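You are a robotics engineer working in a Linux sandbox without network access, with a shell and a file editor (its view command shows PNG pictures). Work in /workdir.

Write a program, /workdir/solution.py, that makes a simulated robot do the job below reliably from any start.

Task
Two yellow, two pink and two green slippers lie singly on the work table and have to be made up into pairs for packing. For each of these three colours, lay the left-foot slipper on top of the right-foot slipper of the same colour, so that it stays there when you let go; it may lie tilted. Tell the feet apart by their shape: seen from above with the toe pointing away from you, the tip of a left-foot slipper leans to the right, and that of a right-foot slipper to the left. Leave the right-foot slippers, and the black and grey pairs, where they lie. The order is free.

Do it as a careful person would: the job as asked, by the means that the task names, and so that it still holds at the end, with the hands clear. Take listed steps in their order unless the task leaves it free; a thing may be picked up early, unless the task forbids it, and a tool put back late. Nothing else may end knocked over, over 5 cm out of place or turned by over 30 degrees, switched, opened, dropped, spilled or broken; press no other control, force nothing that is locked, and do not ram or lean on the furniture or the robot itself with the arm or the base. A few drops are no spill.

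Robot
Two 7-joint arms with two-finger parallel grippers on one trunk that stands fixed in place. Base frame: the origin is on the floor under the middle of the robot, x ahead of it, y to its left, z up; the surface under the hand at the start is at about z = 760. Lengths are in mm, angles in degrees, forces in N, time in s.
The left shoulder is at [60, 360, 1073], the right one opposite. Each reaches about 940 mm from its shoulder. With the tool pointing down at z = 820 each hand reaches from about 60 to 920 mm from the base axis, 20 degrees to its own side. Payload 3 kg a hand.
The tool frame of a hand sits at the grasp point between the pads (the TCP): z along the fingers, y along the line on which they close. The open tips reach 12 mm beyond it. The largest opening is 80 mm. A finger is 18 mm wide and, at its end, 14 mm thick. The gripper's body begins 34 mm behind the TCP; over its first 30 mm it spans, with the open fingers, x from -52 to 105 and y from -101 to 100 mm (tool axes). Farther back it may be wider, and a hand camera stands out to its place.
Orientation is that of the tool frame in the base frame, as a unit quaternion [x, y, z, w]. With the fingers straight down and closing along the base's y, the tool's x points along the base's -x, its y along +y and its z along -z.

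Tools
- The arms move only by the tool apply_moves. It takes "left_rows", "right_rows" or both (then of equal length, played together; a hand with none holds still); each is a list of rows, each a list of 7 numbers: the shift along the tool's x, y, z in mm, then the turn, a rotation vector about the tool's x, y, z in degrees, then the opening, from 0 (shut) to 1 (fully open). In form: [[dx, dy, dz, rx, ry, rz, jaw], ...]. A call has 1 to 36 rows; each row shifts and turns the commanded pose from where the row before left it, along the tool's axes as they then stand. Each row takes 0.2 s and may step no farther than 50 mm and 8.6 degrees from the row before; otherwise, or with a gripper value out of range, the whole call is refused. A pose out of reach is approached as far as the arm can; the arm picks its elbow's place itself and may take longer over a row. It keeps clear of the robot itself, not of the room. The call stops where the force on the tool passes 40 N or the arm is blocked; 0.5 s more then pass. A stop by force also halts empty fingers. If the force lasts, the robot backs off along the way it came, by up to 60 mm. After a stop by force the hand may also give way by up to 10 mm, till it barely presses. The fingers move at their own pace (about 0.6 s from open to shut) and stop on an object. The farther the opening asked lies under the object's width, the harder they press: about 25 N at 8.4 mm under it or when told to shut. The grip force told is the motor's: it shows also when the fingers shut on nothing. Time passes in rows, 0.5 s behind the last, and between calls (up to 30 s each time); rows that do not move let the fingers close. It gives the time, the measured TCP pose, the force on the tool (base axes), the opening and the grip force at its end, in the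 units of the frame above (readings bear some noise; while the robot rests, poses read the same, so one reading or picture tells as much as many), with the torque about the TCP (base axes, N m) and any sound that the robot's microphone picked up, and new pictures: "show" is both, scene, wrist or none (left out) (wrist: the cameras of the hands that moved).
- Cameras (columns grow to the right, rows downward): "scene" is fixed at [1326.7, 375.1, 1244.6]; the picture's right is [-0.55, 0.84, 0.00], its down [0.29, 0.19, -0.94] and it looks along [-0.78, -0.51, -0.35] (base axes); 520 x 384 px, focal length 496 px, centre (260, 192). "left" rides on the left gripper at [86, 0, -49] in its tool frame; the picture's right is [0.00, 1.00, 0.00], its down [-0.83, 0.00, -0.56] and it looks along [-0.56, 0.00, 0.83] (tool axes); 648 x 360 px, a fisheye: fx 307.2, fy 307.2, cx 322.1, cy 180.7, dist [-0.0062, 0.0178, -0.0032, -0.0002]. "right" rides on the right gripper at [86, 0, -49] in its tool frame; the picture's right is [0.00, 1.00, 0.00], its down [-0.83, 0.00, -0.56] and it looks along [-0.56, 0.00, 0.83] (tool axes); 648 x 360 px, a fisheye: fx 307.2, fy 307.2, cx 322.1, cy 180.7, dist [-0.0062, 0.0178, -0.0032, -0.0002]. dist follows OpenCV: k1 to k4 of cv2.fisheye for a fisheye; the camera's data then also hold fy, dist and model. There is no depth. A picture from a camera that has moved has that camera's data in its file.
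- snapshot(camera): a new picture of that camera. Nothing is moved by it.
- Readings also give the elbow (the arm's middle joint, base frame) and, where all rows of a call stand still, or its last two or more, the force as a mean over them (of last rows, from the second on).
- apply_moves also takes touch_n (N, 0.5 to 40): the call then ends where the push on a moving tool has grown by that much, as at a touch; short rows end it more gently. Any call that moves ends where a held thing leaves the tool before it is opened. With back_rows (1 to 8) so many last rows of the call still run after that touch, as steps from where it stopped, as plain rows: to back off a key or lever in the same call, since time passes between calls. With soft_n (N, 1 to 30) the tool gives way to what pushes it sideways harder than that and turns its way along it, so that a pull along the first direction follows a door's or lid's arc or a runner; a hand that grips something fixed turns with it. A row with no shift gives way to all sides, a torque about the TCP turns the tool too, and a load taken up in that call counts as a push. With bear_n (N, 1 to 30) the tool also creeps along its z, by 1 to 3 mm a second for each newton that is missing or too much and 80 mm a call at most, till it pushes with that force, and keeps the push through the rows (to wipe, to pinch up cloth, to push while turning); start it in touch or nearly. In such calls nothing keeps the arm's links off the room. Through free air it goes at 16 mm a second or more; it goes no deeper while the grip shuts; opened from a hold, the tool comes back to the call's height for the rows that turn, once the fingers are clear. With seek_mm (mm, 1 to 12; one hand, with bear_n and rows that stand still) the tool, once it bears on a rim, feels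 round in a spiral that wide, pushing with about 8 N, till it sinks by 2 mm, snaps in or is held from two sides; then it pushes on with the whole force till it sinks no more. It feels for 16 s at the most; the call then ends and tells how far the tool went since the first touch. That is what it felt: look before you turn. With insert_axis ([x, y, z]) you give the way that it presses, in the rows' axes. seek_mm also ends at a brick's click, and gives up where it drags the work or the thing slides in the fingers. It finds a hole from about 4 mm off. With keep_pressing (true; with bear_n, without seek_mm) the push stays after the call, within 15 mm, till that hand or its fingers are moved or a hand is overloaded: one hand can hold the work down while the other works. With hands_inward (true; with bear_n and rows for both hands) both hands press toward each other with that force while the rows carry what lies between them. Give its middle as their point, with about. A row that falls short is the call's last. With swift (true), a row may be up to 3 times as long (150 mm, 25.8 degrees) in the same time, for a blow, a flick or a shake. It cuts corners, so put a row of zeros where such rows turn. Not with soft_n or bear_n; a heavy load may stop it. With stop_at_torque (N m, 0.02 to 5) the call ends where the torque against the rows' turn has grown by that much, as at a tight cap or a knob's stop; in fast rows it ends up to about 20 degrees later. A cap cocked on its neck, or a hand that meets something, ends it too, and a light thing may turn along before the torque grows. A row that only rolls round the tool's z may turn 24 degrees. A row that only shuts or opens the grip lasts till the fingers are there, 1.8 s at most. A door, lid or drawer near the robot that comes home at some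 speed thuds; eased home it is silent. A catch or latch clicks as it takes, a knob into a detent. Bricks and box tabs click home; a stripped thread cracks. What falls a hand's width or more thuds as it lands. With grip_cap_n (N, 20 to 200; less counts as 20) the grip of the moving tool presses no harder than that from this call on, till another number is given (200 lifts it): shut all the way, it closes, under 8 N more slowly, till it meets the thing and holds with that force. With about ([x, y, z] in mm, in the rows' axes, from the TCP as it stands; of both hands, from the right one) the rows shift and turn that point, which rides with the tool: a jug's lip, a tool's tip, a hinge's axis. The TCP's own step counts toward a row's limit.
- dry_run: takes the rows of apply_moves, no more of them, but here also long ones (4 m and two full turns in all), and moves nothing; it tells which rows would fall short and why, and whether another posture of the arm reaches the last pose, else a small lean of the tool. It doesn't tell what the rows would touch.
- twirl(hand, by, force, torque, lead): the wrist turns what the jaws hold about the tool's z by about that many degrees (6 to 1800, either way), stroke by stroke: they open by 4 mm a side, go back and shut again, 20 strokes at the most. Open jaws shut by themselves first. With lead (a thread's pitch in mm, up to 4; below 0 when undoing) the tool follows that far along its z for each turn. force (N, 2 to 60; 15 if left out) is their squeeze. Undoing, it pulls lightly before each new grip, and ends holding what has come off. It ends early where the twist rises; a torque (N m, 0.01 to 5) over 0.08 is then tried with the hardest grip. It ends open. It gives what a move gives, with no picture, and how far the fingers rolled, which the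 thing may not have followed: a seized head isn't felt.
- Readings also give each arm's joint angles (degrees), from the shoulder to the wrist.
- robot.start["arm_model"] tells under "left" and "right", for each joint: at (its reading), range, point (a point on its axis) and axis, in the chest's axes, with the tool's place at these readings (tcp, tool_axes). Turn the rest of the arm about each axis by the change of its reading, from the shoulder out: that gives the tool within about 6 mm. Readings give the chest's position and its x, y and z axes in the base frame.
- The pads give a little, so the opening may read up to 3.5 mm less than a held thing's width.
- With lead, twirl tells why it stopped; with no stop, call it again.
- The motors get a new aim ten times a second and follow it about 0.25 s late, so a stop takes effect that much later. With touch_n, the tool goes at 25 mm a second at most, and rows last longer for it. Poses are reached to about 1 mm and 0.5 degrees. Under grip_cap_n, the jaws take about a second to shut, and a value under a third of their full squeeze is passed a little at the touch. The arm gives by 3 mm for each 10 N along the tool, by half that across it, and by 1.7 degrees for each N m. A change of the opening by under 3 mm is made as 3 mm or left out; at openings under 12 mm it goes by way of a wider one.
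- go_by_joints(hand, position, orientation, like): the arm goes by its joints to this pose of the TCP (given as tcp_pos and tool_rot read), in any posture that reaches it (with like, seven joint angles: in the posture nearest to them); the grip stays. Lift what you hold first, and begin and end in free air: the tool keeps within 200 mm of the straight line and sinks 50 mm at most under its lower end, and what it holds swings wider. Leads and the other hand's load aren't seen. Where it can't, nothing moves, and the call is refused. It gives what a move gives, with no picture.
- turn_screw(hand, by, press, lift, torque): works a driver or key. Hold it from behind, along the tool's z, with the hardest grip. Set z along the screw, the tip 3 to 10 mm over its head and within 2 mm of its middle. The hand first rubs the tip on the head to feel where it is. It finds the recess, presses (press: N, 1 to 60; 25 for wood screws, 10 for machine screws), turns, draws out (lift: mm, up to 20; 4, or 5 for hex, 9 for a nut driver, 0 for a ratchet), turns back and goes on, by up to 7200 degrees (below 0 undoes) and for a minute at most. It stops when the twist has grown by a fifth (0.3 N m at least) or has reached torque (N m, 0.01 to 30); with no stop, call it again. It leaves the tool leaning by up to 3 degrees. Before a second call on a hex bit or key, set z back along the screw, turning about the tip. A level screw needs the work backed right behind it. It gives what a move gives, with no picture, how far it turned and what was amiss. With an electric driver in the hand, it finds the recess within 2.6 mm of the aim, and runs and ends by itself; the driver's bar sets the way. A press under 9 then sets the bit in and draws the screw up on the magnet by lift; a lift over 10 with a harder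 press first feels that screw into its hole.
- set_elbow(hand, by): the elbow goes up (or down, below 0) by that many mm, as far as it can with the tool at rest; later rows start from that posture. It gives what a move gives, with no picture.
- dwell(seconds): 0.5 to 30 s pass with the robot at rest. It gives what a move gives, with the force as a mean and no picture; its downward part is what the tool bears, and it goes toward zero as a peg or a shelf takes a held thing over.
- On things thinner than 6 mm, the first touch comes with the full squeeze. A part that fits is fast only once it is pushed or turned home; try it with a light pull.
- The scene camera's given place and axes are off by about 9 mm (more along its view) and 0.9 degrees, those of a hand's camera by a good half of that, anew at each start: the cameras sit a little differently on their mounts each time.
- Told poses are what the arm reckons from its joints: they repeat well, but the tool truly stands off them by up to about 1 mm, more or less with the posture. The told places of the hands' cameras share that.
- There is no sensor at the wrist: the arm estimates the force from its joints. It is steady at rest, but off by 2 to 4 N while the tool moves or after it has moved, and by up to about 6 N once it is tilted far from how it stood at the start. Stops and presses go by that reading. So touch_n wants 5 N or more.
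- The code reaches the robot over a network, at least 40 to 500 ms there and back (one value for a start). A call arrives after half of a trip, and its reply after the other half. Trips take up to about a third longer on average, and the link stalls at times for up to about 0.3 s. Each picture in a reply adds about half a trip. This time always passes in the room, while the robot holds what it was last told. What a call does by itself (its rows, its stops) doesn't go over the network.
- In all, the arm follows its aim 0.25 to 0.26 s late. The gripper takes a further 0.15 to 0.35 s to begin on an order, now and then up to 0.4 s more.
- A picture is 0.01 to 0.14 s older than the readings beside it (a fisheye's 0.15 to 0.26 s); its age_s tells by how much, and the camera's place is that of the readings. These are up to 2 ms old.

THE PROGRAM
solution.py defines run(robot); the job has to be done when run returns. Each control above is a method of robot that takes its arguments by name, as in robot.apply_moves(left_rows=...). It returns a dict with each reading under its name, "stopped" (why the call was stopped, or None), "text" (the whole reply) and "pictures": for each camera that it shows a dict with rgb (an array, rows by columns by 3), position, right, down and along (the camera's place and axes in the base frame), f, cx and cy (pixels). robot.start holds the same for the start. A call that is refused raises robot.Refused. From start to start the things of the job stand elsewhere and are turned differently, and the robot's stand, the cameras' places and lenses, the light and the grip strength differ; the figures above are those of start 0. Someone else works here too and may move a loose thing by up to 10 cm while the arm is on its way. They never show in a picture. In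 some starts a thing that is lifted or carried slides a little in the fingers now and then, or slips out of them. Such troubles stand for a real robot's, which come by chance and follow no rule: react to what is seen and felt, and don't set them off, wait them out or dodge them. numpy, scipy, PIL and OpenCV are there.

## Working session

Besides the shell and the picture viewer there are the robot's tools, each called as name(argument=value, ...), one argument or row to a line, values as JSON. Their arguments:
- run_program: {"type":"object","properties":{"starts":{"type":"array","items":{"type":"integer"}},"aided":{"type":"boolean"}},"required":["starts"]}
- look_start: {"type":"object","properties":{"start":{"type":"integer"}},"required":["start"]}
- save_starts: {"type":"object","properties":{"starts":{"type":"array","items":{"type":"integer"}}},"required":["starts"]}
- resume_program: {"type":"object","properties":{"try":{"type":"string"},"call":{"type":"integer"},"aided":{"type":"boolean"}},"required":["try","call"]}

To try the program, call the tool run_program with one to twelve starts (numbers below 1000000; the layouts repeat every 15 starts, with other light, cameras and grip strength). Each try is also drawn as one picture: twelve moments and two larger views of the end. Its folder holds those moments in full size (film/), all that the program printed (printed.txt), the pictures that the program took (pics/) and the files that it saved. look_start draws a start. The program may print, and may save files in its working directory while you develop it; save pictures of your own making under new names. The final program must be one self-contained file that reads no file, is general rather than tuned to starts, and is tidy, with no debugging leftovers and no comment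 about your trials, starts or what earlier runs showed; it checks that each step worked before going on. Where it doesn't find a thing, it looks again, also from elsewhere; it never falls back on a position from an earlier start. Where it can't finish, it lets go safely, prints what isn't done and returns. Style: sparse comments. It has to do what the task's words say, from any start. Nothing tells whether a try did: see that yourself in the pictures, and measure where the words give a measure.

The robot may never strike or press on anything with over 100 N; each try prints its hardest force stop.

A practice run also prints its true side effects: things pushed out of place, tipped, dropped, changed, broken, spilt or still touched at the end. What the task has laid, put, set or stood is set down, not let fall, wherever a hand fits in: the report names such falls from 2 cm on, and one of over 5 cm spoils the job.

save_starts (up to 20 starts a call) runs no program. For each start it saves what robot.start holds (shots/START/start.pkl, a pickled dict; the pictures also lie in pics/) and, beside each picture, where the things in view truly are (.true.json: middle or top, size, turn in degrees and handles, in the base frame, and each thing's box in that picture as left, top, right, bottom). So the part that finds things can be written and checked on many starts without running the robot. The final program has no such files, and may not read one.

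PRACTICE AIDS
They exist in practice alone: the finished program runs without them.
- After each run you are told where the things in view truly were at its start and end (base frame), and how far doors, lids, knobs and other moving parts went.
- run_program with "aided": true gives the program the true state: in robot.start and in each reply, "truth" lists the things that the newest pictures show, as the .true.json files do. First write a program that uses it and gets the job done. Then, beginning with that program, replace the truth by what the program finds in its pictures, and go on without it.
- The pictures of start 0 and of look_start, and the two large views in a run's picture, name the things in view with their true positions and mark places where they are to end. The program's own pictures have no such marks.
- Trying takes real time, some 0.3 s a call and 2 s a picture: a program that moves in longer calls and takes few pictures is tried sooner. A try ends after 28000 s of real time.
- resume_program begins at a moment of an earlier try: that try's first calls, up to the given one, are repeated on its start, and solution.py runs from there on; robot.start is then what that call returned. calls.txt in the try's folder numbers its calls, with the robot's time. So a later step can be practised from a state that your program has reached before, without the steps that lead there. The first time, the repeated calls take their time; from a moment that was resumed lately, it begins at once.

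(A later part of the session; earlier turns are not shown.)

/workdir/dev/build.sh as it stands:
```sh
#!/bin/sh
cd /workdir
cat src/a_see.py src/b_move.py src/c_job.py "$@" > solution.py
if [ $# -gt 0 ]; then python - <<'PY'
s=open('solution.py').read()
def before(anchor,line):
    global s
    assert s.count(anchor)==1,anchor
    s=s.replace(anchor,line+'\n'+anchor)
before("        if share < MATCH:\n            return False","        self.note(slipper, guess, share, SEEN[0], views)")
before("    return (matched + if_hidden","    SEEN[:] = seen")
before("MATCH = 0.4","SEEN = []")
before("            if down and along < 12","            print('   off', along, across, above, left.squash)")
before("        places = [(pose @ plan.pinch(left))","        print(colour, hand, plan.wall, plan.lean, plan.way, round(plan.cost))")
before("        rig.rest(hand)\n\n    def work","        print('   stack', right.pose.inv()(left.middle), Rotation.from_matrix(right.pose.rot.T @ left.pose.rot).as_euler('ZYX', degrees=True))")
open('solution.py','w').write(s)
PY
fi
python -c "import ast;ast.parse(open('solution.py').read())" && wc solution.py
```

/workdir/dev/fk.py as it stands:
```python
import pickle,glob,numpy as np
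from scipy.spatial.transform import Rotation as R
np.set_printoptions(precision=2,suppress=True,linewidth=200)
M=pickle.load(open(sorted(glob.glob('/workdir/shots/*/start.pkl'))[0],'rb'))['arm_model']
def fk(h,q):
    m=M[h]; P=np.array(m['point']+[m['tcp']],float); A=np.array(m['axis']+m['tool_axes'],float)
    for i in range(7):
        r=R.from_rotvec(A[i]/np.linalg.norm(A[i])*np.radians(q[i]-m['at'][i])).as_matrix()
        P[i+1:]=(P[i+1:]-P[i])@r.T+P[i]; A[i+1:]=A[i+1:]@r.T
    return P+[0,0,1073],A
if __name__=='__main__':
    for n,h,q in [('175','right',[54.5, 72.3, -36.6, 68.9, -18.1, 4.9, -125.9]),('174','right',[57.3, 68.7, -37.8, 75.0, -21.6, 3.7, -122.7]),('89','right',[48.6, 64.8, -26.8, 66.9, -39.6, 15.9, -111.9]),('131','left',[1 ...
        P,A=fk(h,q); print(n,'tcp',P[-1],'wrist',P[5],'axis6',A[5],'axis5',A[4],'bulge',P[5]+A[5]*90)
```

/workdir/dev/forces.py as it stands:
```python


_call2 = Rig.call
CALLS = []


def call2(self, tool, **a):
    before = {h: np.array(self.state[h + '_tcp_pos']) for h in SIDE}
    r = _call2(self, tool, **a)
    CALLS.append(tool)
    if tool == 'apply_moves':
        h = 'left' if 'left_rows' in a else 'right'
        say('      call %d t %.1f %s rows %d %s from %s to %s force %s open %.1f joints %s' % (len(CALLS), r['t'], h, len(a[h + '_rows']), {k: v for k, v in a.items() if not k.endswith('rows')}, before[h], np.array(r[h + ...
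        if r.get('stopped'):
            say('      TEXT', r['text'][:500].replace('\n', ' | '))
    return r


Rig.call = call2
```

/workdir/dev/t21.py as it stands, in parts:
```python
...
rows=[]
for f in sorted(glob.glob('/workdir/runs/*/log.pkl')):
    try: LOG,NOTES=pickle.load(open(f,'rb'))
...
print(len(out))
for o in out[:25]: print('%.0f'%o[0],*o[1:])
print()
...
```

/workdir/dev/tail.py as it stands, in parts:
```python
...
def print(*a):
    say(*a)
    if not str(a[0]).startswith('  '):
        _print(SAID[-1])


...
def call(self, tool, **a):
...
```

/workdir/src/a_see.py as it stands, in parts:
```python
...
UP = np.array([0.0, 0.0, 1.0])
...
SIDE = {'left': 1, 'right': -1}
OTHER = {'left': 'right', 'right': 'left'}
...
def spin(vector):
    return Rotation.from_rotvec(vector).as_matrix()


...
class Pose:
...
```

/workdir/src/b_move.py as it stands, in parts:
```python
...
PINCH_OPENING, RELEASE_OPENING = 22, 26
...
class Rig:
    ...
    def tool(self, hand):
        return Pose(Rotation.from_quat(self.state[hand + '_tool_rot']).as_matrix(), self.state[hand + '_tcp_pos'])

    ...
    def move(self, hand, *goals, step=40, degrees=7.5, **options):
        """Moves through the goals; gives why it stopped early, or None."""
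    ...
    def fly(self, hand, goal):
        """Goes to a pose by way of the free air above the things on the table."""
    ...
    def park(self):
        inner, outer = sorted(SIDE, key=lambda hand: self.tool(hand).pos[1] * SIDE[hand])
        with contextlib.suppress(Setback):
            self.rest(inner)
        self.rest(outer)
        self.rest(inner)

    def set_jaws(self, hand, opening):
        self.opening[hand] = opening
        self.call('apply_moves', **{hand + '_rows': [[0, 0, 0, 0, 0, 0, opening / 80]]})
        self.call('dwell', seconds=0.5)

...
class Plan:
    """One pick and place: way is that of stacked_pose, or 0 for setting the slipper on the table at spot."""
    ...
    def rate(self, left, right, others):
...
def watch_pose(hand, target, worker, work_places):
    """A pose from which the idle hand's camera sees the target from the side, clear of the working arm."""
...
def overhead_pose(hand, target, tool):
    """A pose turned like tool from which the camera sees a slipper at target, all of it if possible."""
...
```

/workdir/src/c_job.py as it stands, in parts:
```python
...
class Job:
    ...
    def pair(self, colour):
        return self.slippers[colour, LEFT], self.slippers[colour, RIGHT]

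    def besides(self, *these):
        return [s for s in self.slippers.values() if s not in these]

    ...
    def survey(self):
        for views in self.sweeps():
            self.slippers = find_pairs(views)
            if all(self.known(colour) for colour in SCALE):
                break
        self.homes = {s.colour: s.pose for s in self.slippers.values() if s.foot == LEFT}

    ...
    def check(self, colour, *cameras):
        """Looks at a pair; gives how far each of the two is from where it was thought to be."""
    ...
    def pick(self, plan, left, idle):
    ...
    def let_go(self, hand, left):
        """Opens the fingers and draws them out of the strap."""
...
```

```bash
cd /workdir && grep -n -B14 -A12 "passed its limit\|blocked" runs/047_start419/said.txt | cut -c1-250; sed -i "s#glob.glob('/workdir/runs/\*/log.pkl')#glob.glob('/workdir/runs/%s*/log.pkl'%sys.argv[1])#; s/out\[:25\]/out[:8]/; s/\[:15\]/[:3]/" dev/t21.py; python dev/t21.py 047
```

```text
35-      call 52 t 104.5 left rows 11 {} from [ 445.5  391.8 1108.3] to [ 756.   249.2 1128.4] force [-1.1 -0.6 -1.8] open 80.0 joints [ 18.1  25.  -18.1  79.1  28.   74.2 -85.2]
36-      call 53 t 108.8 right rows 18 {} from [ 446.2 -392.1 1109.3] to [ 693.5    3.2 1032.7] force [ 0.8  1.3 -0.7] open 21.7 joints [  47.1   22.9  -18.5  106.4  -13.3   20.3 -147.5]
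37-   t 110 v18 g+1 share 0.86 seen 328 moved 0.4 
38-   t 110 v18 g-1 share 0.86 seen 291 moved 1.1 
39-      call 57 t 112.6 right rows 5 {} from [ 693.5    2.7 1032.9] to [727.4 -30.5 962.2] force [-1.7  1.3  0.5] open 21.7 joints [  57.1   35.5  -35.4  105.1  -32.3    9.6 -127.1]
40-      call 58 t 116.3 right rows 7 {'touch_n': 10} from [727.4 -30.5 962.2] to [727.5 -30.7 887.6] force [-0.8 -1.2  0.5] open 21.7 joints [  59.3   46.   -38.9  103.9  -29.8    2.3 -122.2]
41-   t 118 v20 g+1 share 0.82 seen 267 moved 0.7 
42-   t 118 v20 g-1 share 0.87 seen 262 moved 1.3 
43-      call 62 t 121.2 right rows 5 {'touch_n': 10} from [727.4 -30.6 887.8] to [727.6 -30.2 831.6] force [-0.3  0.  -0.5] open 21.7 joints [  59.7   54.4  -40.2  101.1  -29.5   -2.  -117.9]
44-   t 122 v22 g+1 share 0.78 seen 227 moved 0.3 
45-   t 122 v22 g-1 share 0.89 seen 254 moved 0.8 
46-      call 66 t 124.2 right rows 1 {'touch_n': 10} from [727.5 -30.3 831.6] to [730.7 -31.4 828.7] force [0.9 1.5 0.5] open 21.7 joints [  59.1   54.9  -39.8  100.4  -29.4   -1.9 -118. ]
47-      call 67 t 126.1 right rows 5 {'touch_n': 8} from [730.7 -31.4 828.7] to [750.9 -32.1 806.7] force [-1.6 -1.5  0.3] open 21.7 joints [  54.5   58.8  -36.6   94.3  -28.8   -0.7 -118.6]
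48-      call 68 t 127.2 right rows 1 {} from [750.9 -32.1 806.7] to [750.9 -31.8 807. ] force [-0.9  0.3  3.6] open 5.5 joints [  54.3   58.6  -36.3   94.2  -28.9   -0.2 -118.9]
49:   t 128 stop: stopped (right hand): the force on the tool passed its limit at 40 N (the readings are from after the stop); the commanded pose is now the measured one
50-      call 70 t 131.0 right rows 5 {'touch_n': 10} from [750.8 -31.8 804.9] to [751.8 -33.1 856.1] force [ 1.5  0.1 -2.2] open 4.7 joints [  53.4   51.3  -34.7   97.   -31.     2.9 -121.4]
51-   t 132 v24 g+1 share 0.92 seen 205 moved 4.5 
52-   t 132 v24 g-1 share 0.85 seen 370 moved 0.8 
53-   off 117.7 139.3 63.5 0.30
54-      call 75 t 145.1 right rows 25 {'touch_n': 10} from [751.8 -32.9 855.6] to [ 901.6 -164.   894.6] force [-1.5 -0.2  1.2] open 4.6 joints [  16.8   65.9   -3.6   46.9  -14.3   46.9 -162.5]
55-   t 146 v27 g+1 share 0.82 seen 231 moved 4.0 
56-   t 146 v27 g-1 share 0.87 seen 243 moved 1.3 
57-   off 4.7 0.83 13.2 0.31
58-      call 80 t 148.3 right rows 1 {'touch_n': 10} from [ 901.7 -164.1  894.2] to [ 902.6 -163.3  891.3] force [ 1.6  1.3 -3. ] open 4.6 joints [  17.1   67.6   -4.    44.2  -15.    48.5 -163.8]
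59-   t 151 stop: stopped in row 6 (right hand): the force on the tool changed by as much as was asked; the commanded pose now lies on the row's line, as far along as the tool got
60-      call 81 t 150.7 right rows 6 {'touch_n': 5} from [ 902.6 -163.3  891.3] to [ 904.  -164.1  874.2] force [1.6 0.7 0.5] open 4.6 joints [  16.6   70.    -3.4   42.3  -14.7   48.  -164.5]
61-      TEXT t: 150.7 | left_tcp_pos: [755.6, 249.4, 1129.4] | left_tool_rot: [0.633, 0.754, -0.109, 0.134] | left_wrist_force: [0.3, 0.0, -1.5] | left_torque: [0.08, 0.1, 0.01] | left_opening: 80.0 | left_finger_force: 0.0 | left_joint angles: [18.
107
27 047_start434 11 right green 44 [776. -44. 833.] 97 [-35.   3.] 42
29 047_start419 22 right green 44 [728. -30. 832.] 96 [-30.  -2.] 38
29 047_start404 11 right green 44 [776. -43. 833.] 100 [-40.   4.] 48
44 047_start427 29 right green 44 [797.  86. 832.] 89 [-19.  18.] 16
46 047_start442 29 right green 44 [797.  84. 832.] 93 [-37.  20.] 32
49 047_start419 24 right green 44 [752. -33. 856.] 120 [-31.   3.] 37
55 047_start434 13 right green 44 [800. -47. 858.] 119 [-35.   7.] 40
58 047_start412 32 right green 41 [796.  84. 834.] 102 [-25.  22.] 20Traceback (most recent call last):
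  File "/workdir/dev/t21.py", line 28, in <module>
    print()
    ~~~~~^^
  File "/workdir/solution.py", line 1158, in print
    if not str(a[0]).startswith('  '):
               ~^^^
IndexError: tuple index out of range
```

```bash
cd /workdir && grep -A8 "^green right" runs/047_start442/said.txt | cut -c1-200; cat > solution.py <<'EOF'
import numpy as np
from scipy.spatial.transform import Rotation
def run(robot):
    q = [0.893, 0.139, 0.426, 0.035]
    R = Rotation.from_quat(q).as_matrix()
    def show(n, r):
        print(n, r['t'], r['stopped'], r['right_tcp_pos'], r['right_wrist_force'], r['right_joint angles'])
    p = np.array([771.2, 85.0, 826.3]) - 5 * R[:, 2] + [0, 0, 55]
    show('joints', robot.go_by_joints(hand='right', position=p.tolist(), orientation=(np.array(q) / np.linalg.norm(q)).tolist(), like=[58, 61, -37.5, 79.5, -22, 5, -126]))
    show('down', robot.apply_moves(right_rows=[[*(R.T @ [0, 0, -11]).tolist(), 0, 0, 0, 22 / 80]] * 5, touch_n=10))
    show('in5', robot.apply_moves(right_rows=[[0, 0, 5, 0, 0, 0, 22 / 80]], touch_n=10))
    show('in30', robot.apply_moves(right_rows=[[0, 0, 6, 0, 0, 0, 22 / 80]] * 5, touch_n=8))
EOF
```

```text
green right -1 43 -1 5
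      call 65 t 108.5 right rows 12 {} from [ 782.8 -199.2 1081.4] to [ 445.4 -391.7 1107.9] force [ 0.7  0.  -0.7] open 80.0 joints [  6.1 -31.  -11.4 143.3  -0.9  66.6 -83.5]
      call 66 t 111.4 left rows 11 {} from [ 445.2  391.  1107.5] to [ 765.   375.  1151.4] force [-1.2 -0.6  0.7] open 26.0 joints [ -6.2  27.6  -0.5  69.9  20.3  82.1 -89.5]
      call 67 t 116.3 right rows 18 {} from [ 445.1 -391.9 1108.2] to [ 758.6  113.9 1031.4] force [1.8 1.7 1. ] open 21.6 joints [  34.5   43.8    1.1   70.3  -21.    35.7 -146.1]
   t 117 v25 g+1 share 0.93 seen 344 moved 0.8 
   t 117 v25 g-1 share 0.87 seen 303 moved 0.8 
      call 71 t 119.4 right rows 5 {} from [ 758.8  113.5 1031.5] to [797.   84.8 962.2] force [0.7 2.5 1. ] open 21.6 joints [  39.7   52.2  -11.2   68.7  -34.1   26.4 -132.9]
      call 72 t 122.9 right rows 7 {'touch_n': 10} from [797.   84.8 962.2] to [796.8  83.5 888.3] force [1.4 1.2 1.1] open 21.6 joints [  40.6   59.5  -13.7   66.5  -36.5   22.3 -127.7]
   t 124 v27 g+1 share 0.92 seen 276 moved 0.5 
```

resume_program(
  try="047_start442",
  call=71,
)

```text
start 442: the program ran to its end; ended at 126 s after 4 calls; force stops 0; side effects: none; picture: runs/048_start442/film.png
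truly, at the start (base frame, mm): yellow left-foot slipper middle [483.0, -5.0, 798.0], turned -81.0 degrees; yellow right-foot slipper middle [456.0, -113.0, 798.0], turned -85.0 degrees; pink left-foot slipper middle [390.0, 239.0, 796.0], turned -84.0 degrees; pink right-foot slipper middle [403.0, 114.0, 796.0], turned -84.0 degrees; green left-foot slipper middle [800.0, 126.0, 800.0], turned 101.0 degrees; green right-foot slipper middle [848.0, -46.0, 801.0], turned 114.0 degrees; loop tie middle [504.0, -309.0, 782.0]; loop tie middle [504.0, -310.0, 783.0]; loop tie middle [505.0, -302.0, 778.0]; loop tie middle [501.0, -298.0, 776.0]; loop tie middle [500.0, -315.0, 783.0]; hang tag middle [304.0, 366.0, 773.0], turned -119.0 degrees; loop tie middle [499.0, -319.0, 783.0]; loop tie middle [500.0, -321.0, 783.0]; hang tag middle [304.0, 375.0, 772.0], turned 71.0 degrees; hang tag middle [288.0, 352.0, 774.0], turned 2.0 degrees
truly, at the end (base frame, mm): yellow left-foot slipper middle [483.0, -5.0, 797.0], turned -81.0 degrees; yellow right-foot slipper middle [456.0, -113.0, 798.0], turned -85.0 degrees; pink left-foot slipper middle [390.0, 239.0, 796.0], turned -84.0 degrees; pink right-foot slipper middle [403.0, 114.0, 796.0], turned -84.0 degrees; green left-foot slipper middle [802.0, 125.0, 800.0], turned -79.0 degrees; green right-foot slipper middle [848.0, -46.0, 801.0], turned 114.0 degrees; loop tie middle [881.0, -144.0, 760.0]; grey right-foot slipper middle [753.0, 338.0, 800.0], turned -177.0 degrees; black right-foot slipper middle [610.0, 340.0, 801.0], turned -168.0 degrees; loop tie middle [846.0, -222.0, 760.0]; grey left-foot slipper middle [748.0, 445.0, 829.0], turned 3.0 degrees; black left-foot slipper middle [587.0, 450.0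, 832.0], turned 12.0 degrees; loop tie middle [807.0, -309.0, 760.0]
joints 121.0 None [767.4, 84.7, 884.3] [2.0, 1.1, 1.0] [57.4, 59.9, -35.9, 80.0, -26.4, 5.9, -123.4]
down 123.7 None [767.0, 84.9, 829.3] [2.3, 0.3, 1.1] [57.3, 67.3, -37.4, 76.1, -26.2, 3.7, -119.1]
in5 124.5 None [771.0, 85.2, 825.9] [1.6, 0.4, 2.0] [56.3, 68.1, -36.8, 74.5, -26.1, 4.2, -119.5]
in30 126.3 None [794.5, 86.9, 807.8] [1.7, 0.4, 2.8] [50.9, 73.4, -33.3, 64.3, -25.3, 7.4, -121.9]
```

```bash
cd /workdir && sed -i 's/\[771.2, 85.0, 826.3\]/[771.2, 85.0, 819.3]/' solution.py
```

```text
(no output)
```

resume_program(
  try="047_start442",
  call=71,
)

```text
start 442: the program ran to its end; ended at 126 s after 4 calls; force stops 0; side effects: none; picture: runs/049_start442/film.png
truly, at the start (base frame, mm): yellow left-foot slipper middle [483.0, -5.0, 798.0], turned -81.0 degrees; yellow right-foot slipper middle [456.0, -113.0, 798.0], turned -85.0 degrees; pink left-foot slipper middle [390.0, 239.0, 796.0], turned -84.0 degrees; pink right-foot slipper middle [403.0, 114.0, 796.0], turned -84.0 degrees; green left-foot slipper middle [800.0, 126.0, 800.0], turned 101.0 degrees; green right-foot slipper middle [848.0, -46.0, 801.0], turned 114.0 degrees; loop tie middle [504.0, -309.0, 782.0]; loop tie middle [504.0, -310.0, 783.0]; loop tie middle [505.0, -302.0, 778.0]; loop tie middle [501.0, -298.0, 776.0]; loop tie middle [500.0, -315.0, 783.0]; hang tag middle [304.0, 366.0, 773.0], turned -119.0 degrees; loop tie middle [499.0, -319.0, 783.0]; loop tie middle [500.0, -321.0, 783.0]; hang tag middle [304.0, 375.0, 772.0], turned 71.0 degrees; hang tag middle [288.0, 352.0, 774.0], turned 2.0 degrees
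truly, at the end (base frame, mm): yellow left-foot slipper middle [483.0, -5.0, 798.0], turned -81.0 degrees; yellow right-foot slipper middle [456.0, -113.0, 798.0], turned -85.0 degrees; pink left-foot slipper middle [390.0, 239.0, 796.0], turned -84.0 degrees; pink right-foot slipper middle [403.0, 114.0, 796.0], turned -84.0 degrees; green left-foot slipper middle [802.0, 125.0, 800.0], turned -79.0 degrees; green right-foot slipper middle [848.0, -46.0, 801.0], turned 114.0 degrees; grey right-foot slipper middle [753.0, 338.0, 800.0], turned -177.0 degrees; loop tie middle [881.0, -144.0, 760.0]; black right-foot slipper middle [610.0, 340.0, 801.0], turned -168.0 degrees; loop tie middle [846.0, -222.0, 760.0]; grey left-foot slipper middle [748.0, 445.0, 829.0], turned 3.0 degrees; black left-foot slipper middle [587.0, 450.0, 832.0], turned 12.0 degrees; loop tie middle [807.0, -309.0, 760.0]
joints 120.8 None [767.0, 85.0, 877.6] [1.9, 2.0, 0.9] [57.4, 60.7, -36.0, 79.7, -25.7, 5.4, -123.5]
down 123.6 None [767.6, 84.3, 822.2] [1.8, 1.0, 1.2] [57.0, 68.2, -37.3, 75.5, -25.4, 3.5, -119.4]
in5 124.5 None [771.4, 85.7, 819.3] [0.9, 0.8, 1.2] [56.1, 69.0, -36.7, 73.8, -25.3, 4.1, -119.7]
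in30 125.8 stopped in row 4 (right hand): the arm was blocked; the commanded pose is now the measured one [780.6, 85.7, 812.5] [0.8, 0.5, 2.0] [54.0, 70.9, -35.4, 70.0, -25.1, 5.2, -120.6]
```

```bash
cd /workdir && ls runs/*/said.txt | wc -l; for f in runs/*/said.txt; do grep -H -B2 -A1 "passed its limit\|was blocked" $f | cut -c6-175; done; grep -n "dwell" runs/047_start419/calls.txt | sed -n 15,19p; sed -n 66,70p runs/047_start419/calls.txt; python - <<'EOF'
L=[l.split() for l in open('/workdir/runs/035_start90412/calls.txt')]
print([(b[0],round(float(b[1])-float(a[1]),1)) for a,b in zip(L,L[1:]) if b[3]=='dwell' and 90<int(b[0])<176])
EOF
```

```text
75
021_start1/said.txt-   t 585 v121 p-1 share 0.87 seen 155 moved 0.6 err [ 0.7 -0.2 -0.1] yaw -1.0 tilt 0.0/0.0
021_start1/said.txt-   stack [-17.6   4.   91.1] [ -0.6 -19.4  -0.9]
021_start1/said.txt:   t 604 stop: stopped in row 17 (right hand): the force on the tool passed its limit at 50 N (the readings are from after the stop); the commanded po
021_start1/said.txt-staged drop [([411.0, 152.0, 814.0], 58)]
021_start10/said.txt-   t 611 v135 p-1 share 0.62 seen 184 moved 1.3 err [-0.4 -0.  -0.2] yaw -0.3 tilt 0.0/0.0
021_start10/said.txt-   t 614 stop: stopped in row 6 (right hand): the force on the tool changed by as much as was asked; the commanded pose now lies on the row's line, a
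021_start10/said.txt:   t 616 stop: stopped in row 6 (right hand): the force on the tool passed its limit at 40 N (the readings are from after the stop); the commanded po
021_start10/said.txt-   t 653 v137 g-1 share 0.88 seen 314 moved 0.2 err [-1.4  0.1  0.2] yaw -0.4 tilt 0.0/0.0
021_start3/said.txt-   t 543 v131 p-1 share 0.86 seen 159 moved 2.0 err [ 0.8 -2.5  0.1] yaw -0.0 tilt 0.0/0.0
021_start3/said.txt-   stack [-19.1  10.   90.5] [ -1.9 -19.3  -2.1]
021_start3/said.txt:   t 557 stop: stopped in row 13 (right hand): the force on the tool passed its limit at 40 N (the readings are from after the stop); the commanded po
021_start3/said.txt-staged drop [([346.0, -48.0, 857.0], 20)]
024_start112/said.txt-   t 131 v29 g+1 share 0.83 seen 247 moved 0.6 
024_start112/said.txt-   t 131 v29 g-1 share 0.85 seen 211 moved 0.5 
024_start112/said.txt:   t 134 stop: stopped in row 6 (right hand): the arm was blocked; the commanded pose is now the measured one
024_start112/said.txt-   t 140 v31 g+1 share 0.93 seen 252 moved 5.9 
036_start90412/said.txt-      call 57 t 106.2 left rows 10 {'touch_n': 6} from [741.7  88.1 846. ] to [741.9  88.1 792.7] force [-0.5  0.6 -0.6] open 0.0 joints [  20.5  
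036_start90412/said.txt-      TEXT t: 106.2 | left_tcp_pos: [741.9, 88.1, 792.7] | left_tool_rot: [0.991, 0.002, 0.13, -0.001] | left_wrist_force: [-0.5, 0.6, -0.6] | lef
036_start90412/said.txt:   t 109 stop: stopped in row 11 (left hand): the force on the tool passed its limit at 40 N (the readings are from after the stop); the commanded
036_start90412/said.txt-      call 58 t 109.0 left rows 15 {'bear_n': 9} from [741.9  88.1 792.7] to [694.3 103.1 793.1] force [-3.6  0.6  4.9] open 10.1 joints [  21.6  
047_start419/said.txt-      call 67 t 126.1 right rows 5 {'touch_n': 8} from [730.7 -31.4 828.7] to [750.9 -32.1 806.7] force [-1.6 -1.5  0.3] open 21.7 joints [  54.5   
047_start419/said.txt-      call 68 t 127.2 right rows 1 {} from [750.9 -32.1 806.7] to [750.9 -31.8 807. ] force [-0.9  0.3  3.6] open 5.5 joints [  54.3   58.6  -36.3  
047_start419/said.txt:   t 128 stop: stopped (right hand): the force on the tool passed its limit at 40 N (the readings are from after the stop); the commanded pose is no
047_start419/said.txt-      call 70 t 131.0 right rows 5 {'touch_n': 10} from [750.8 -31.8 804.9] to [751.8 -33.1 856.1] force [ 1.5  0.1 -2.2] open 4.7 joints [  53.4   
63:63 122.4 s dwell
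69:69 128.3 s dwell
71:71 132.2 s dwell
76:76 146.3 s dwell
82:82 151.9 s dwell
66 124.2 s apply_moves
67 126.1 s apply_moves
68 127.2 s apply_moves
69 128.3 s dwell
70 131.0 s apply_moves
[('99', 1.1), ('102', 1.1), ('106', 1.1), ('109', 1.2), ('112', 1.1), ('118', 1.2), ('123', 1.0), ('127', 1.1), ('133', 1.0), ('135', 1.0), ('140', 1.1), ('146', 1.1), ('151', 1.1), ('154', 1.1), ('162', 1.1), ('167', 1.1), ('171', 1.1)]
```

```bash
cd /workdir && cat > dev/exp_shut.py <<'EOF'


def _run(robot):
    job = Job(robot)
    rig = job.rig
    job.survey()
    rng = np.random.default_rng(int(robot.start['left_tcp_pos'][0]))
    left, right = job.pair('green')
    out = {}
    for k in range(8):
        wall, lean = (1, -1)[k % 2], (40, 30)[k // 2 % 2]
        plans = [Plan(h, wall, lean, 0, left.pose).rate(left, right, job.besides(left, right)) for h in SIDE]
        plan = min(plans, key=lambda p: p.cost)
        if plan.cost == np.inf:
            continue
        hand, idle = plan.hand, OTHER[plan.hand]
        rig.park()
        rig.fly(idle, watch_pose(idle, (left.middle + right.middle) / 2 + UP * 60, hand, [left.middle]))
        try:
            job.pick(plan, left, idle)
            base = rig.tool(hand)
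            for n in range(12):
                cap = (200, 100)[n % 2]
                rig.set_jaws(hand, PINCH_OPENING)
                jitter = Pose(spin(np.radians(rng.uniform(-1.5, 1.5, 3))), rng.uniform(-2, 2, 3) * [1, 1.5, 1])
                rig.move(hand, base @ jitter)
                rig.opening[hand] = 0
                a = rig.call('apply_moves', **{hand + '_rows': [[0] * 7]}, grip_cap_n=cap)
                b = rig.call('dwell', seconds=0.5)
                out.setdefault((wall, lean, cap), []).append(max(np.linalg.norm(r[hand + '_wrist_force']) for r in (a, b)))
                for r in (a, b):
                    if r['stopped']:
                        print(hand, wall, lean, cap, r['stopped'][:90])
        except Setback as e:
            print(e)
        job.let_go(hand, left)
        rig.fly(hand, overhead_pose(hand, left.middle, rig.tool(hand)))
        job.check('green', hand, idle)
    print({k: (len(v), round(np.median(v)), round(max(v))) for k, v in out.items()})
EOF
dev/build.sh dev/tail.py dev/forces.py dev/exp_shut.py
```

```text
 1270  6793 56856 solution.py
```

run_program(
  starts=[3,4,6],
  aided=true,
)

```text
start 3: the program ran to its end; ended at 922 s after 714 calls; force stops 2, the hardest at 40 N; side effects: none; picture: runs/050_start3/film.png
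truly, at the start (base frame, mm): yellow left-foot slipper middle [472.0, -188.0, 798.0], turned -88.0 degrees; yellow right-foot slipper middle [445.0, -337.0, 798.0], turned 101.0 degrees; pink left-foot slipper middle [411.0, 67.0, 796.0], turned -91.0 degrees; pink right-foot slipper middle [368.0, -60.0, 796.0], turned -89.0 degrees; green left-foot slipper middle [747.0, -102.0, 800.0], turned -91.0 degrees; green right-foot slipper middle [783.0, -270.0, 800.0], turned 108.0 degrees; black right-foot slipper middle [643.0, 138.0, 801.0], turned -175.0 degrees; hang tag middle [332.0, 177.0, 766.0], turned -43.0 degrees; hang tag middle [343.0, 204.0, 773.0], turned -126.0 degrees; hang tag middle [325.0, 192.0, 774.0], turned -6.0 degrees; hang tag middle [350.0, 203.0, 765.0], turned 80.0 degrees; hang tag middle [344.0, 212.0, 772.0], turned 63.0 degrees; hang tag middle [328.0, 203.0, 775.0], turned -60.0 degrees; hang tag middle [323.0, 173.0, 764.0], turned -100.0 degrees; black left-foot slipper middle [634.0, 250.0, 832.0], turned 5.0 degrees; hang tag middle [322.0, 204.0, 778.0], turned -115.0 degrees
truly, at the end (base frame, mm): yellow left-foot slipper middle [472.0, -188.0, 798.0], turned -88.0 degrees; yellow right-foot slipper middle [445.0, -337.0, 798.0], turned 101.0 degrees; pink left-foot slipper middle [411.0, 67.0, 796.0], turned -91.0 degrees; pink right-foot slipper middle [368.0, -60.0, 796.0], turned -89.0 degrees; green left-foot slipper middle [774.0, -115.0, 800.0], turned -82.0 degrees; green right-foot slipper middle [783.0, -270.0, 800.0], turned 108.0 degrees; grey right-foot slipper middle [784.0, 117.0, 800.0], turned 176.0 degrees; black right-foot slipper middle [643.0, 138.0, 801.0], turned -175.0 degrees; grey left-foot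 slipper middle [793.0, 224.0, 829.0], turned -4.0 degrees; black left-foot slipper middle [634.0, 250.0, 832.0], turned 5.0 degrees; loop tie middle [848.0, -378.0, 760.0]; loop tie middle [804.0, -450.0, 760.0]
right 1 40 200 stopped (right hand): the force on the tool passed its limit at 40 N (the readings are fro
right -1 40 100 stopped (right hand): the force on the tool passed its limit at 40 N (the readings are fro
{(1, 40, 200): (12, 3, 5), (1, 40, 100): (12, 4, 5), (-1, 40, 200): (12, 4, 5), (-1, 40, 100): (12, 3, 6), (1, 30, 200): (12, 3, 4), (1, 30, 100): (12, 3, 4), (-1, 30, 200): (12, 3, 6), (-1, 30, 100): (12, 3, 5)}

start 4: the program ran to its end; ended at 795 s after 644 calls; force stops 0; side effects: none; picture: runs/050_start4/film.png
truly, at the start (base frame, mm): yellow left-foot slipper middle [452.0, -58.0, 798.0], turned -91.0 degrees; yellow right-foot slipper middle [406.0, -159.0, 798.0], turned -95.0 degrees; pink left-foot slipper middle [403.0, 199.0, 796.0], turned -94.0 degrees; pink right-foot slipper middle [394.0, 73.0, 796.0], turned -94.0 degrees; green left-foot slipper middle [730.0, 15.0, 800.0], turned -94.0 degrees; green right-foot slipper middle [791.0, -126.0, 800.0], turned 84.0 degrees; black right-foot slipper middle [638.0, 260.0, 801.0], turned -178.0 degrees; black left-foot slipper middle [634.0, 372.0, 832.0], turned 2.0 degrees; hang tag middle [341.0, 339.0, 773.0], turned -129.0 degrees; hang tag middle [342.0, 348.0, 772.0], turned 61.0 degrees; hang tag middle [329.0, 313.0, 766.0], turned -46.0 degrees; hang tag middle [348.0, 338.0, 765.0], turned 78.0 degrees; hang tag middle [322.0, 328.0, 774.0], turned -9.0 degrees; hang tag middle [326.0, 339.0, 775.0], turned -62.0 degrees; hang tag middle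 [353.0, 349.0, 766.0], turned -120.0 degrees; hang tag middle [320.0, 340.0, 778.0], turned -117.0 degrees
truly, at the end (base frame, mm): yellow left-foot slipper middle [452.0, -58.0, 798.0], turned -91.0 degrees; yellow right-foot slipper middle [406.0, -159.0, 798.0], turned -95.0 degrees; pink left-foot slipper middle [403.0, 199.0, 796.0], turned -94.0 degrees; pink right-foot slipper middle [394.0, 73.0, 796.0], turned -94.0 degrees; green left-foot slipper middle [700.0, 14.0, 800.0], turned -79.0 degrees; green right-foot slipper middle [791.0, -126.0, 800.0], turned 84.0 degrees; grey left-foot slipper middle [791.0, 339.0, 829.0], turned -7.0 degrees; black right-foot slipper middle [638.0, 260.0, 801.0], turned -178.0 degrees; grey right-foot slipper middle [778.0, 232.0, 800.0], turned 173.0 degrees; black left-foot slipper middle [634.0, 372.0, 832.0], turned 2.0 degrees; loop tie middle [819.0, -265.0, 760.0]; loop tie middle [771.0, -335.0, 760.0]
a green slipper has been moved
{(-1, 40, 200): (12, 3, 6), (-1, 40, 100): (12, 5, 6), (1, 30, 200): (12, 2, 2), (1, 30, 100): (12, 2, 2), (-1, 30, 200): (12, 2, 5), (-1, 30, 100): (12, 3, 5), (1, 40, 200): (6, 3, 6), (1, 40, 100): (6, 3, 4)}

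start 6: the program ran to its end; ended at 831 s after 644 calls; force stops 0; side effects: none; picture: runs/050_start6/film.png
truly, at the start (base frame, mm): yellow left-foot slipper middle [441.0, -198.0, 798.0], turned -93.0 degrees; yellow right-foot slipper middle [391.0, -297.0, 798.0], turned -97.0 degrees; pink left-foot slipper middle [401.0, 60.0, 796.0], turned -96.0 degrees; pink right-foot slipper middle [387.0, -65.0, 796.0], turned -96.0 degrees; green left-foot slipper middle [722.0, -136.0, 800.0], turned -96.0 degrees; green right-foot slipper middle [747.0, -300.0, 800.0], turned 91.0 degrees; black right-foot slipper middle [638.0, 112.0, 801.0], turned 180.0 degrees; loop tie middle [396.0, -499.0, 782.0]; loop tie middle [396.0, -500.0, 783.0]; loop tie middle [396.0, -487.0, 776.0]; loop tie middle [398.0, -493.0, 778.0]; loop tie middle [391.0, -504.0, 783.0]; loop tie middle [389.0, -508.0, 783.0]; loop tie middle [389.0, -510.0, 783.0]; loop tie middle [388.0, -514.0, 782.0]; loop tie middle [384.0, -518.0, 782.0]
truly, at the end (base frame, mm): yellow left-foot slipper middle [441.0, -198.0, 798.0], turned -93.0 degrees; yellow right-foot slipper middle [391.0, -297.0, 798.0], turned -97.0 degrees; pink left-foot slipper middle [401.0, 60.0, 796.0], turned -96.0 degrees; pink right-foot slipper middle [387.0, -65.0, 796.0], turned -96.0 degrees; green left-foot slipper middle [783.0, -154.0, 800.0], turned -94.0 degrees; green right-foot slipper middle [747.0, -300.0, 800.0], turned 91.0 degrees; grey right-foot slipper middle [778.0, 79.0, 800.0], turned 171.0 degrees; grey left-foot slipper middle [795.0, 185.0, 829.0], turned -9.0 degrees; black left-foot slipper middle [639.0, 225.0, 832.0], turned 0.0 degrees; black right-foot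 slipper middle [638.0, 112.0, 801.0], turned 180.0 degrees; loop tie middle [799.0, -419.0, 760.0]; loop tie middle [749.0, -487.0, 760.0]
a green slipper has been moved
{(-1, 40, 200): (12, 4, 7), (-1, 40, 100): (12, 4, 8), (1, 30, 200): (12, 2, 5), (1, 30, 100): (12, 2, 5), (-1, 30, 200): (12, 3, 6), (-1, 30, 100): (12, 4, 5), (1, 40, 200): (6, 2, 3), (1, 40, 100): (6, 2, 3)}
```

```bash
cd /workdir && grep -B7 -A3 "stop: stopped (right" runs/050_start3/said.txt | cut -c1-185; grep grip_cap runs/050_start[346]/said.txt | sed 's/.*start\([0-9]\).*grip_cap_n.: \([0-9]*\).*open \([0-9]*\)\..*/\1 \2 \3/' | sort | uniq -c | tr '\n' ';'
```

```text
      call 420 t 552.1 right rows 1 {'grip_cap_n': 200} from [768.3 -72.9 808.6] to [768.6 -73.1 808.6] force [-3.1 -0.7 -3.4] open 5.5 joints [  30.7   53.4  -12.5   97.6  -13.8  -12.5
      call 422 t 554.5 right rows 1 {} from [768.8 -73.  808.6] to [768.7 -72.9 808.6] force [-0.5 -0.5 -3.6] open 21.7 joints [  30.6   53.3  -12.4   97.5  -13.8  -12.4 -141.8]
      call 424 t 556.5 right rows 1 {} from [768.8 -73.  808.6] to [767.4 -70.6 805.7] force [-1.6 -0.5 -3.3] open 21.7 joints [  30.4   53.3  -11.7   97.2  -13.5  -10.7 -141.2]
      call 425 t 557.5 right rows 1 {'grip_cap_n': 100} from [767.4 -70.6 805.7] to [767.3 -70.6 805.8] force [-1.8 -1.2 -3.7] open 5.7 joints [  30.3   53.3  -11.6   97.3  -13.6  -10.8
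      call 427 t 559.7 right rows 1 {} from [767.4 -70.3 805.7] to [767.4 -70.1 806. ] force [-0.6  0.1 -3.4] open 21.9 joints [  30.7   53.2  -12.    97.1  -13.5  -10.3 -141.2]
      call 429 t 561.8 right rows 1 {} from [767.4 -70.2 805.8] to [767.5 -72.5 805.4] force [ 0.1 -0.9 -2. ] open 21.9 joints [  24.6   52.8   -5.8   97.1  -16.6  -10.6 -143.2]
      call 430 t 563.2 right rows 1 {'grip_cap_n': 200} from [767.5 -72.5 805.4] to [767.1 -72.1 805.4] force [-1.8 -0.1 -2.9] open 5.3 joints [  24.5   52.8   -5.7   97.1  -16.7  -10.6
   t 564 stop: stopped (right hand): the force on the tool passed its limit at 40 N (the readings are from after the stop); the commanded pose is now the measured one
right 1 40 200 stopped (right hand): the force on the tool passed its limit at 40 N (the readings are fro
      call 432 t 565.4 right rows 1 {} from [767.4 -72.3 804.9] to [767.3 -72.1 805. ] force [-1.2 -1.  -1.5] open 21.9 joints [  24.4   52.8   -5.6   97.   -16.7  -10.6 -143.2]
      call 434 t 567.5 right rows 1 {} from [767.3 -72.2 804.9] to [767.4 -71.9 807.8] force [-0.9 -0.8 -2.7] open 21.9 joints [  31.9   53.4  -13.6   97.7  -13.3  -12.  -140.8]
--
      call 482 t 632.7 right rows 1 {'grip_cap_n': 100} from [ 779.2 -157.6  806.8] to [ 779.  -157.5  806.3] force [-1.6  0.6 -3. ] open 5.3 joints [  42.5   55.4  -32.3  100.7  -17.7 
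      call 484 t 635.1 right rows 1 {} from [ 779.  -157.4  805.9] to [ 779.  -157.5  805.9] force [-1.1  0.7 -3.1] open 21.7 joints [  42.4   55.4  -32.2  100.6  -17.7   -7.5 -138.1]
      call 486 t 637.0 right rows 1 {} from [ 779.  -157.5  805.9] to [ 780.6 -160.9  809.4] force [ 0.   1.  -3.5] open 21.7 joints [  42.6   54.8  -32.5  100.3  -18.5   -4.8 -138.9]
      call 487 t 638.3 right rows 1 {'grip_cap_n': 200} from [ 780.6 -160.9  809.4] to [ 780.7 -160.8  809.2] force [-0.1  1.1 -3.6] open 5.3 joints [  43.1   55.   -32.9  100.2  -18.2 
      call 489 t 640.7 right rows 1 {} from [ 780.7 -160.8  809.3] to [ 780.9 -160.6  809.7] force [-0.4  1.3 -3.8] open 21.7 joints [  43.    54.9  -32.8  100.2  -18.2   -4.4 -138.5]
      call 491 t 642.7 right rows 1 {} from [ 780.8 -160.6  809.6] to [ 782.7 -159.   807. ] force [-0.3  0.6 -2.6] open 21.7 joints [  40.8   55.2  -31.    99.8  -19.6   -7.6 -139.8]
      call 492 t 643.9 right rows 1 {'grip_cap_n': 100} from [ 782.7 -159.   807. ] to [ 782.5 -159.3  807.3] force [-1.2  0.2 -1.1] open 5.7 joints [  40.8   55.1  -31.1   99.9  -19.6 
   t 645 stop: stopped (right hand): the force on the tool passed its limit at 40 N (the readings are from after the stop); the commanded pose is now the measured one
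right -1 40 100 stopped (right hand): the force on the tool passed its limit at 40 N (the readings are fro
      call 494 t 646.3 right rows 1 {} from [ 782.9 -159.4  806.5] to [ 782.9 -159.1  806.8] force [ 0.3 -0.3 -2.2] open 21.9 joints [  40.8   55.2  -31.1   99.8  -19.6   -7.5 -139.8]
      call 496 t 648.2 right rows 1 {} from [ 782.9 -159.2  806.8] to [ 779.1 -160.5  806. ] force [-0.3 -0.3 -2.6] open 21.9 joints [  39.9   54.2  -29.9  100.5  -20.2   -7.  -140.3]
      4 3 100 4;     38 3 100 5;      6 3 100 6;      7 3 200 4;     36 3 200 5;      5 3 200 6;      1 4 100 4;     28 4 100 5;     13 4 100 6;      1 4 200 4;     32 4 200 5;      7 4 200 6;      2 4 200 7;      2 6 100 4;     22 6 100 5;     18 6 100 6;     30 6 200 5;     12 6 200 6;
```

```bash
cd /workdir && cat > solution.py <<'EOF'
def run(robot):
    s = robot.start
    print(s.get('stopped'))
    print({k: s[k] for k in ('t', 'left_tcp_pos', 'left_opening', 'left_wrist_force', 'right_tcp_pos', 'right_opening')})
EOF
```

```text
(no output)
```

resume_program(
  try="035_start90412",
  call=152,
)

```text
start 90412: the program ran to its end; ended at 239 s after 0 calls; force stops 0; side effects: green left is still touched; picture: runs/051_start90412/film.png
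truly, at the start (base frame, mm): yellow left-foot slipper middle [483.0, -5.0, 798.0], turned -81.0 degrees; yellow right-foot slipper middle [456.0, -113.0, 798.0], turned -85.0 degrees; pink left-foot slipper middle [390.0, 239.0, 796.0], turned -84.0 degrees; pink right-foot slipper middle [403.0, 114.0, 796.0], turned -84.0 degrees; green left-foot slipper middle [800.0, 126.0, 800.0], turned 101.0 degrees; green right-foot slipper middle [848.0, -46.0, 801.0], turned 114.0 degrees; black right-foot slipper middle [610.0, 340.0, 801.0], turned -168.0 degrees; loop tie middle [504.0, -309.0, 782.0]; loop tie middle [505.0, -302.0, 778.0]; loop tie middle [504.0, -310.0, 783.0]; loop tie middle [501.0, -298.0, 776.0]; black left-foot slipper middle [587.0, 450.0, 832.0], turned 12.0 degrees; loop tie middle [500.0, -315.0, 783.0]; loop tie middle [499.0, -319.0, 783.0]; loop tie middle [500.0, -321.0, 783.0]; loop tie middle [500.0, -326.0, 782.0]
truly, at the end (base frame, mm): yellow left-foot slipper middle [483.0, -5.0, 798.0], turned -81.0 degrees; yellow right-foot slipper middle [456.0, -113.0, 798.0], turned -85.0 degrees; pink left-foot slipper middle [390.0, 239.0, 796.0], turned -84.0 degrees; pink right-foot slipper middle [403.0, 114.0, 796.0], turned -84.0 degrees; green left-foot slipper middle [771.0, -499.0, 1183.0], turned -175.0 degrees; green right-foot slipper middle [848.0, -46.0, 801.0], turned 114.0 degrees; grey right-foot slipper middle [753.0, 338.0, 800.0], turned -177.0 degrees; black right-foot slipper middle [610.0, 340.0, 801.0], turned -168.0 degrees; grey left-foot slipper middle [748.0, 445.0, 829.0], turned 3.0 degrees; loop tie middle [881.0, -144.0, 760.0]; black left-foot slipper middle [587.0, 450.0, 832.0], turned 12.0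 degrees; spray bottle middle [535.0, -752.0, 1055.0], turned 16.0 degrees; sponge middle [687.0, -756.0, 936.0]; loop tie middle [846.0, -222.0, 760.0]; desk fan middle [1038.0, -733.0, 1119.0], turned -154.0 degrees; spare tie bag middle [762.0, -505.0, 777.0]
None
{'t': 239.3, 'left_tcp_pos': [752.2, 156.9, 853.0], 'left_opening': 26.0, 'left_wrist_force': [1.6, 1.3, 0.0], 'right_tcp_pos': [728.5, -516.4, 1184.4], 'right_opening': 4.2}
```

```bash
cd /workdir && python - <<'EOF'
p='dev/exp_shut.py'; s=open(p).read()
s=s.replace("(40, 30)[k","(40, 43)[k").replace("range(12)","range(8)").replace("(200, 100)[n % 2]","(20, 200)[n % 2]").replace("b = rig.call('dwell', seconds=0.5)","b = rig.call('dwell', seconds=8)")
s=s.replace("r['stopped'][:90])","r['stopped'][:72], round(r['t'] - a['t'], 1))").replace("max(np.linalg.norm(r[hand + '_wrist_force']) for r in (a, b))","b[hand + '_finger_force']")
open(p,'w').write(s)
EOF
dev/build.sh dev/tail.py dev/forces.py dev/exp_shut.py
```

```text
 1270  6792 56843 solution.py
```

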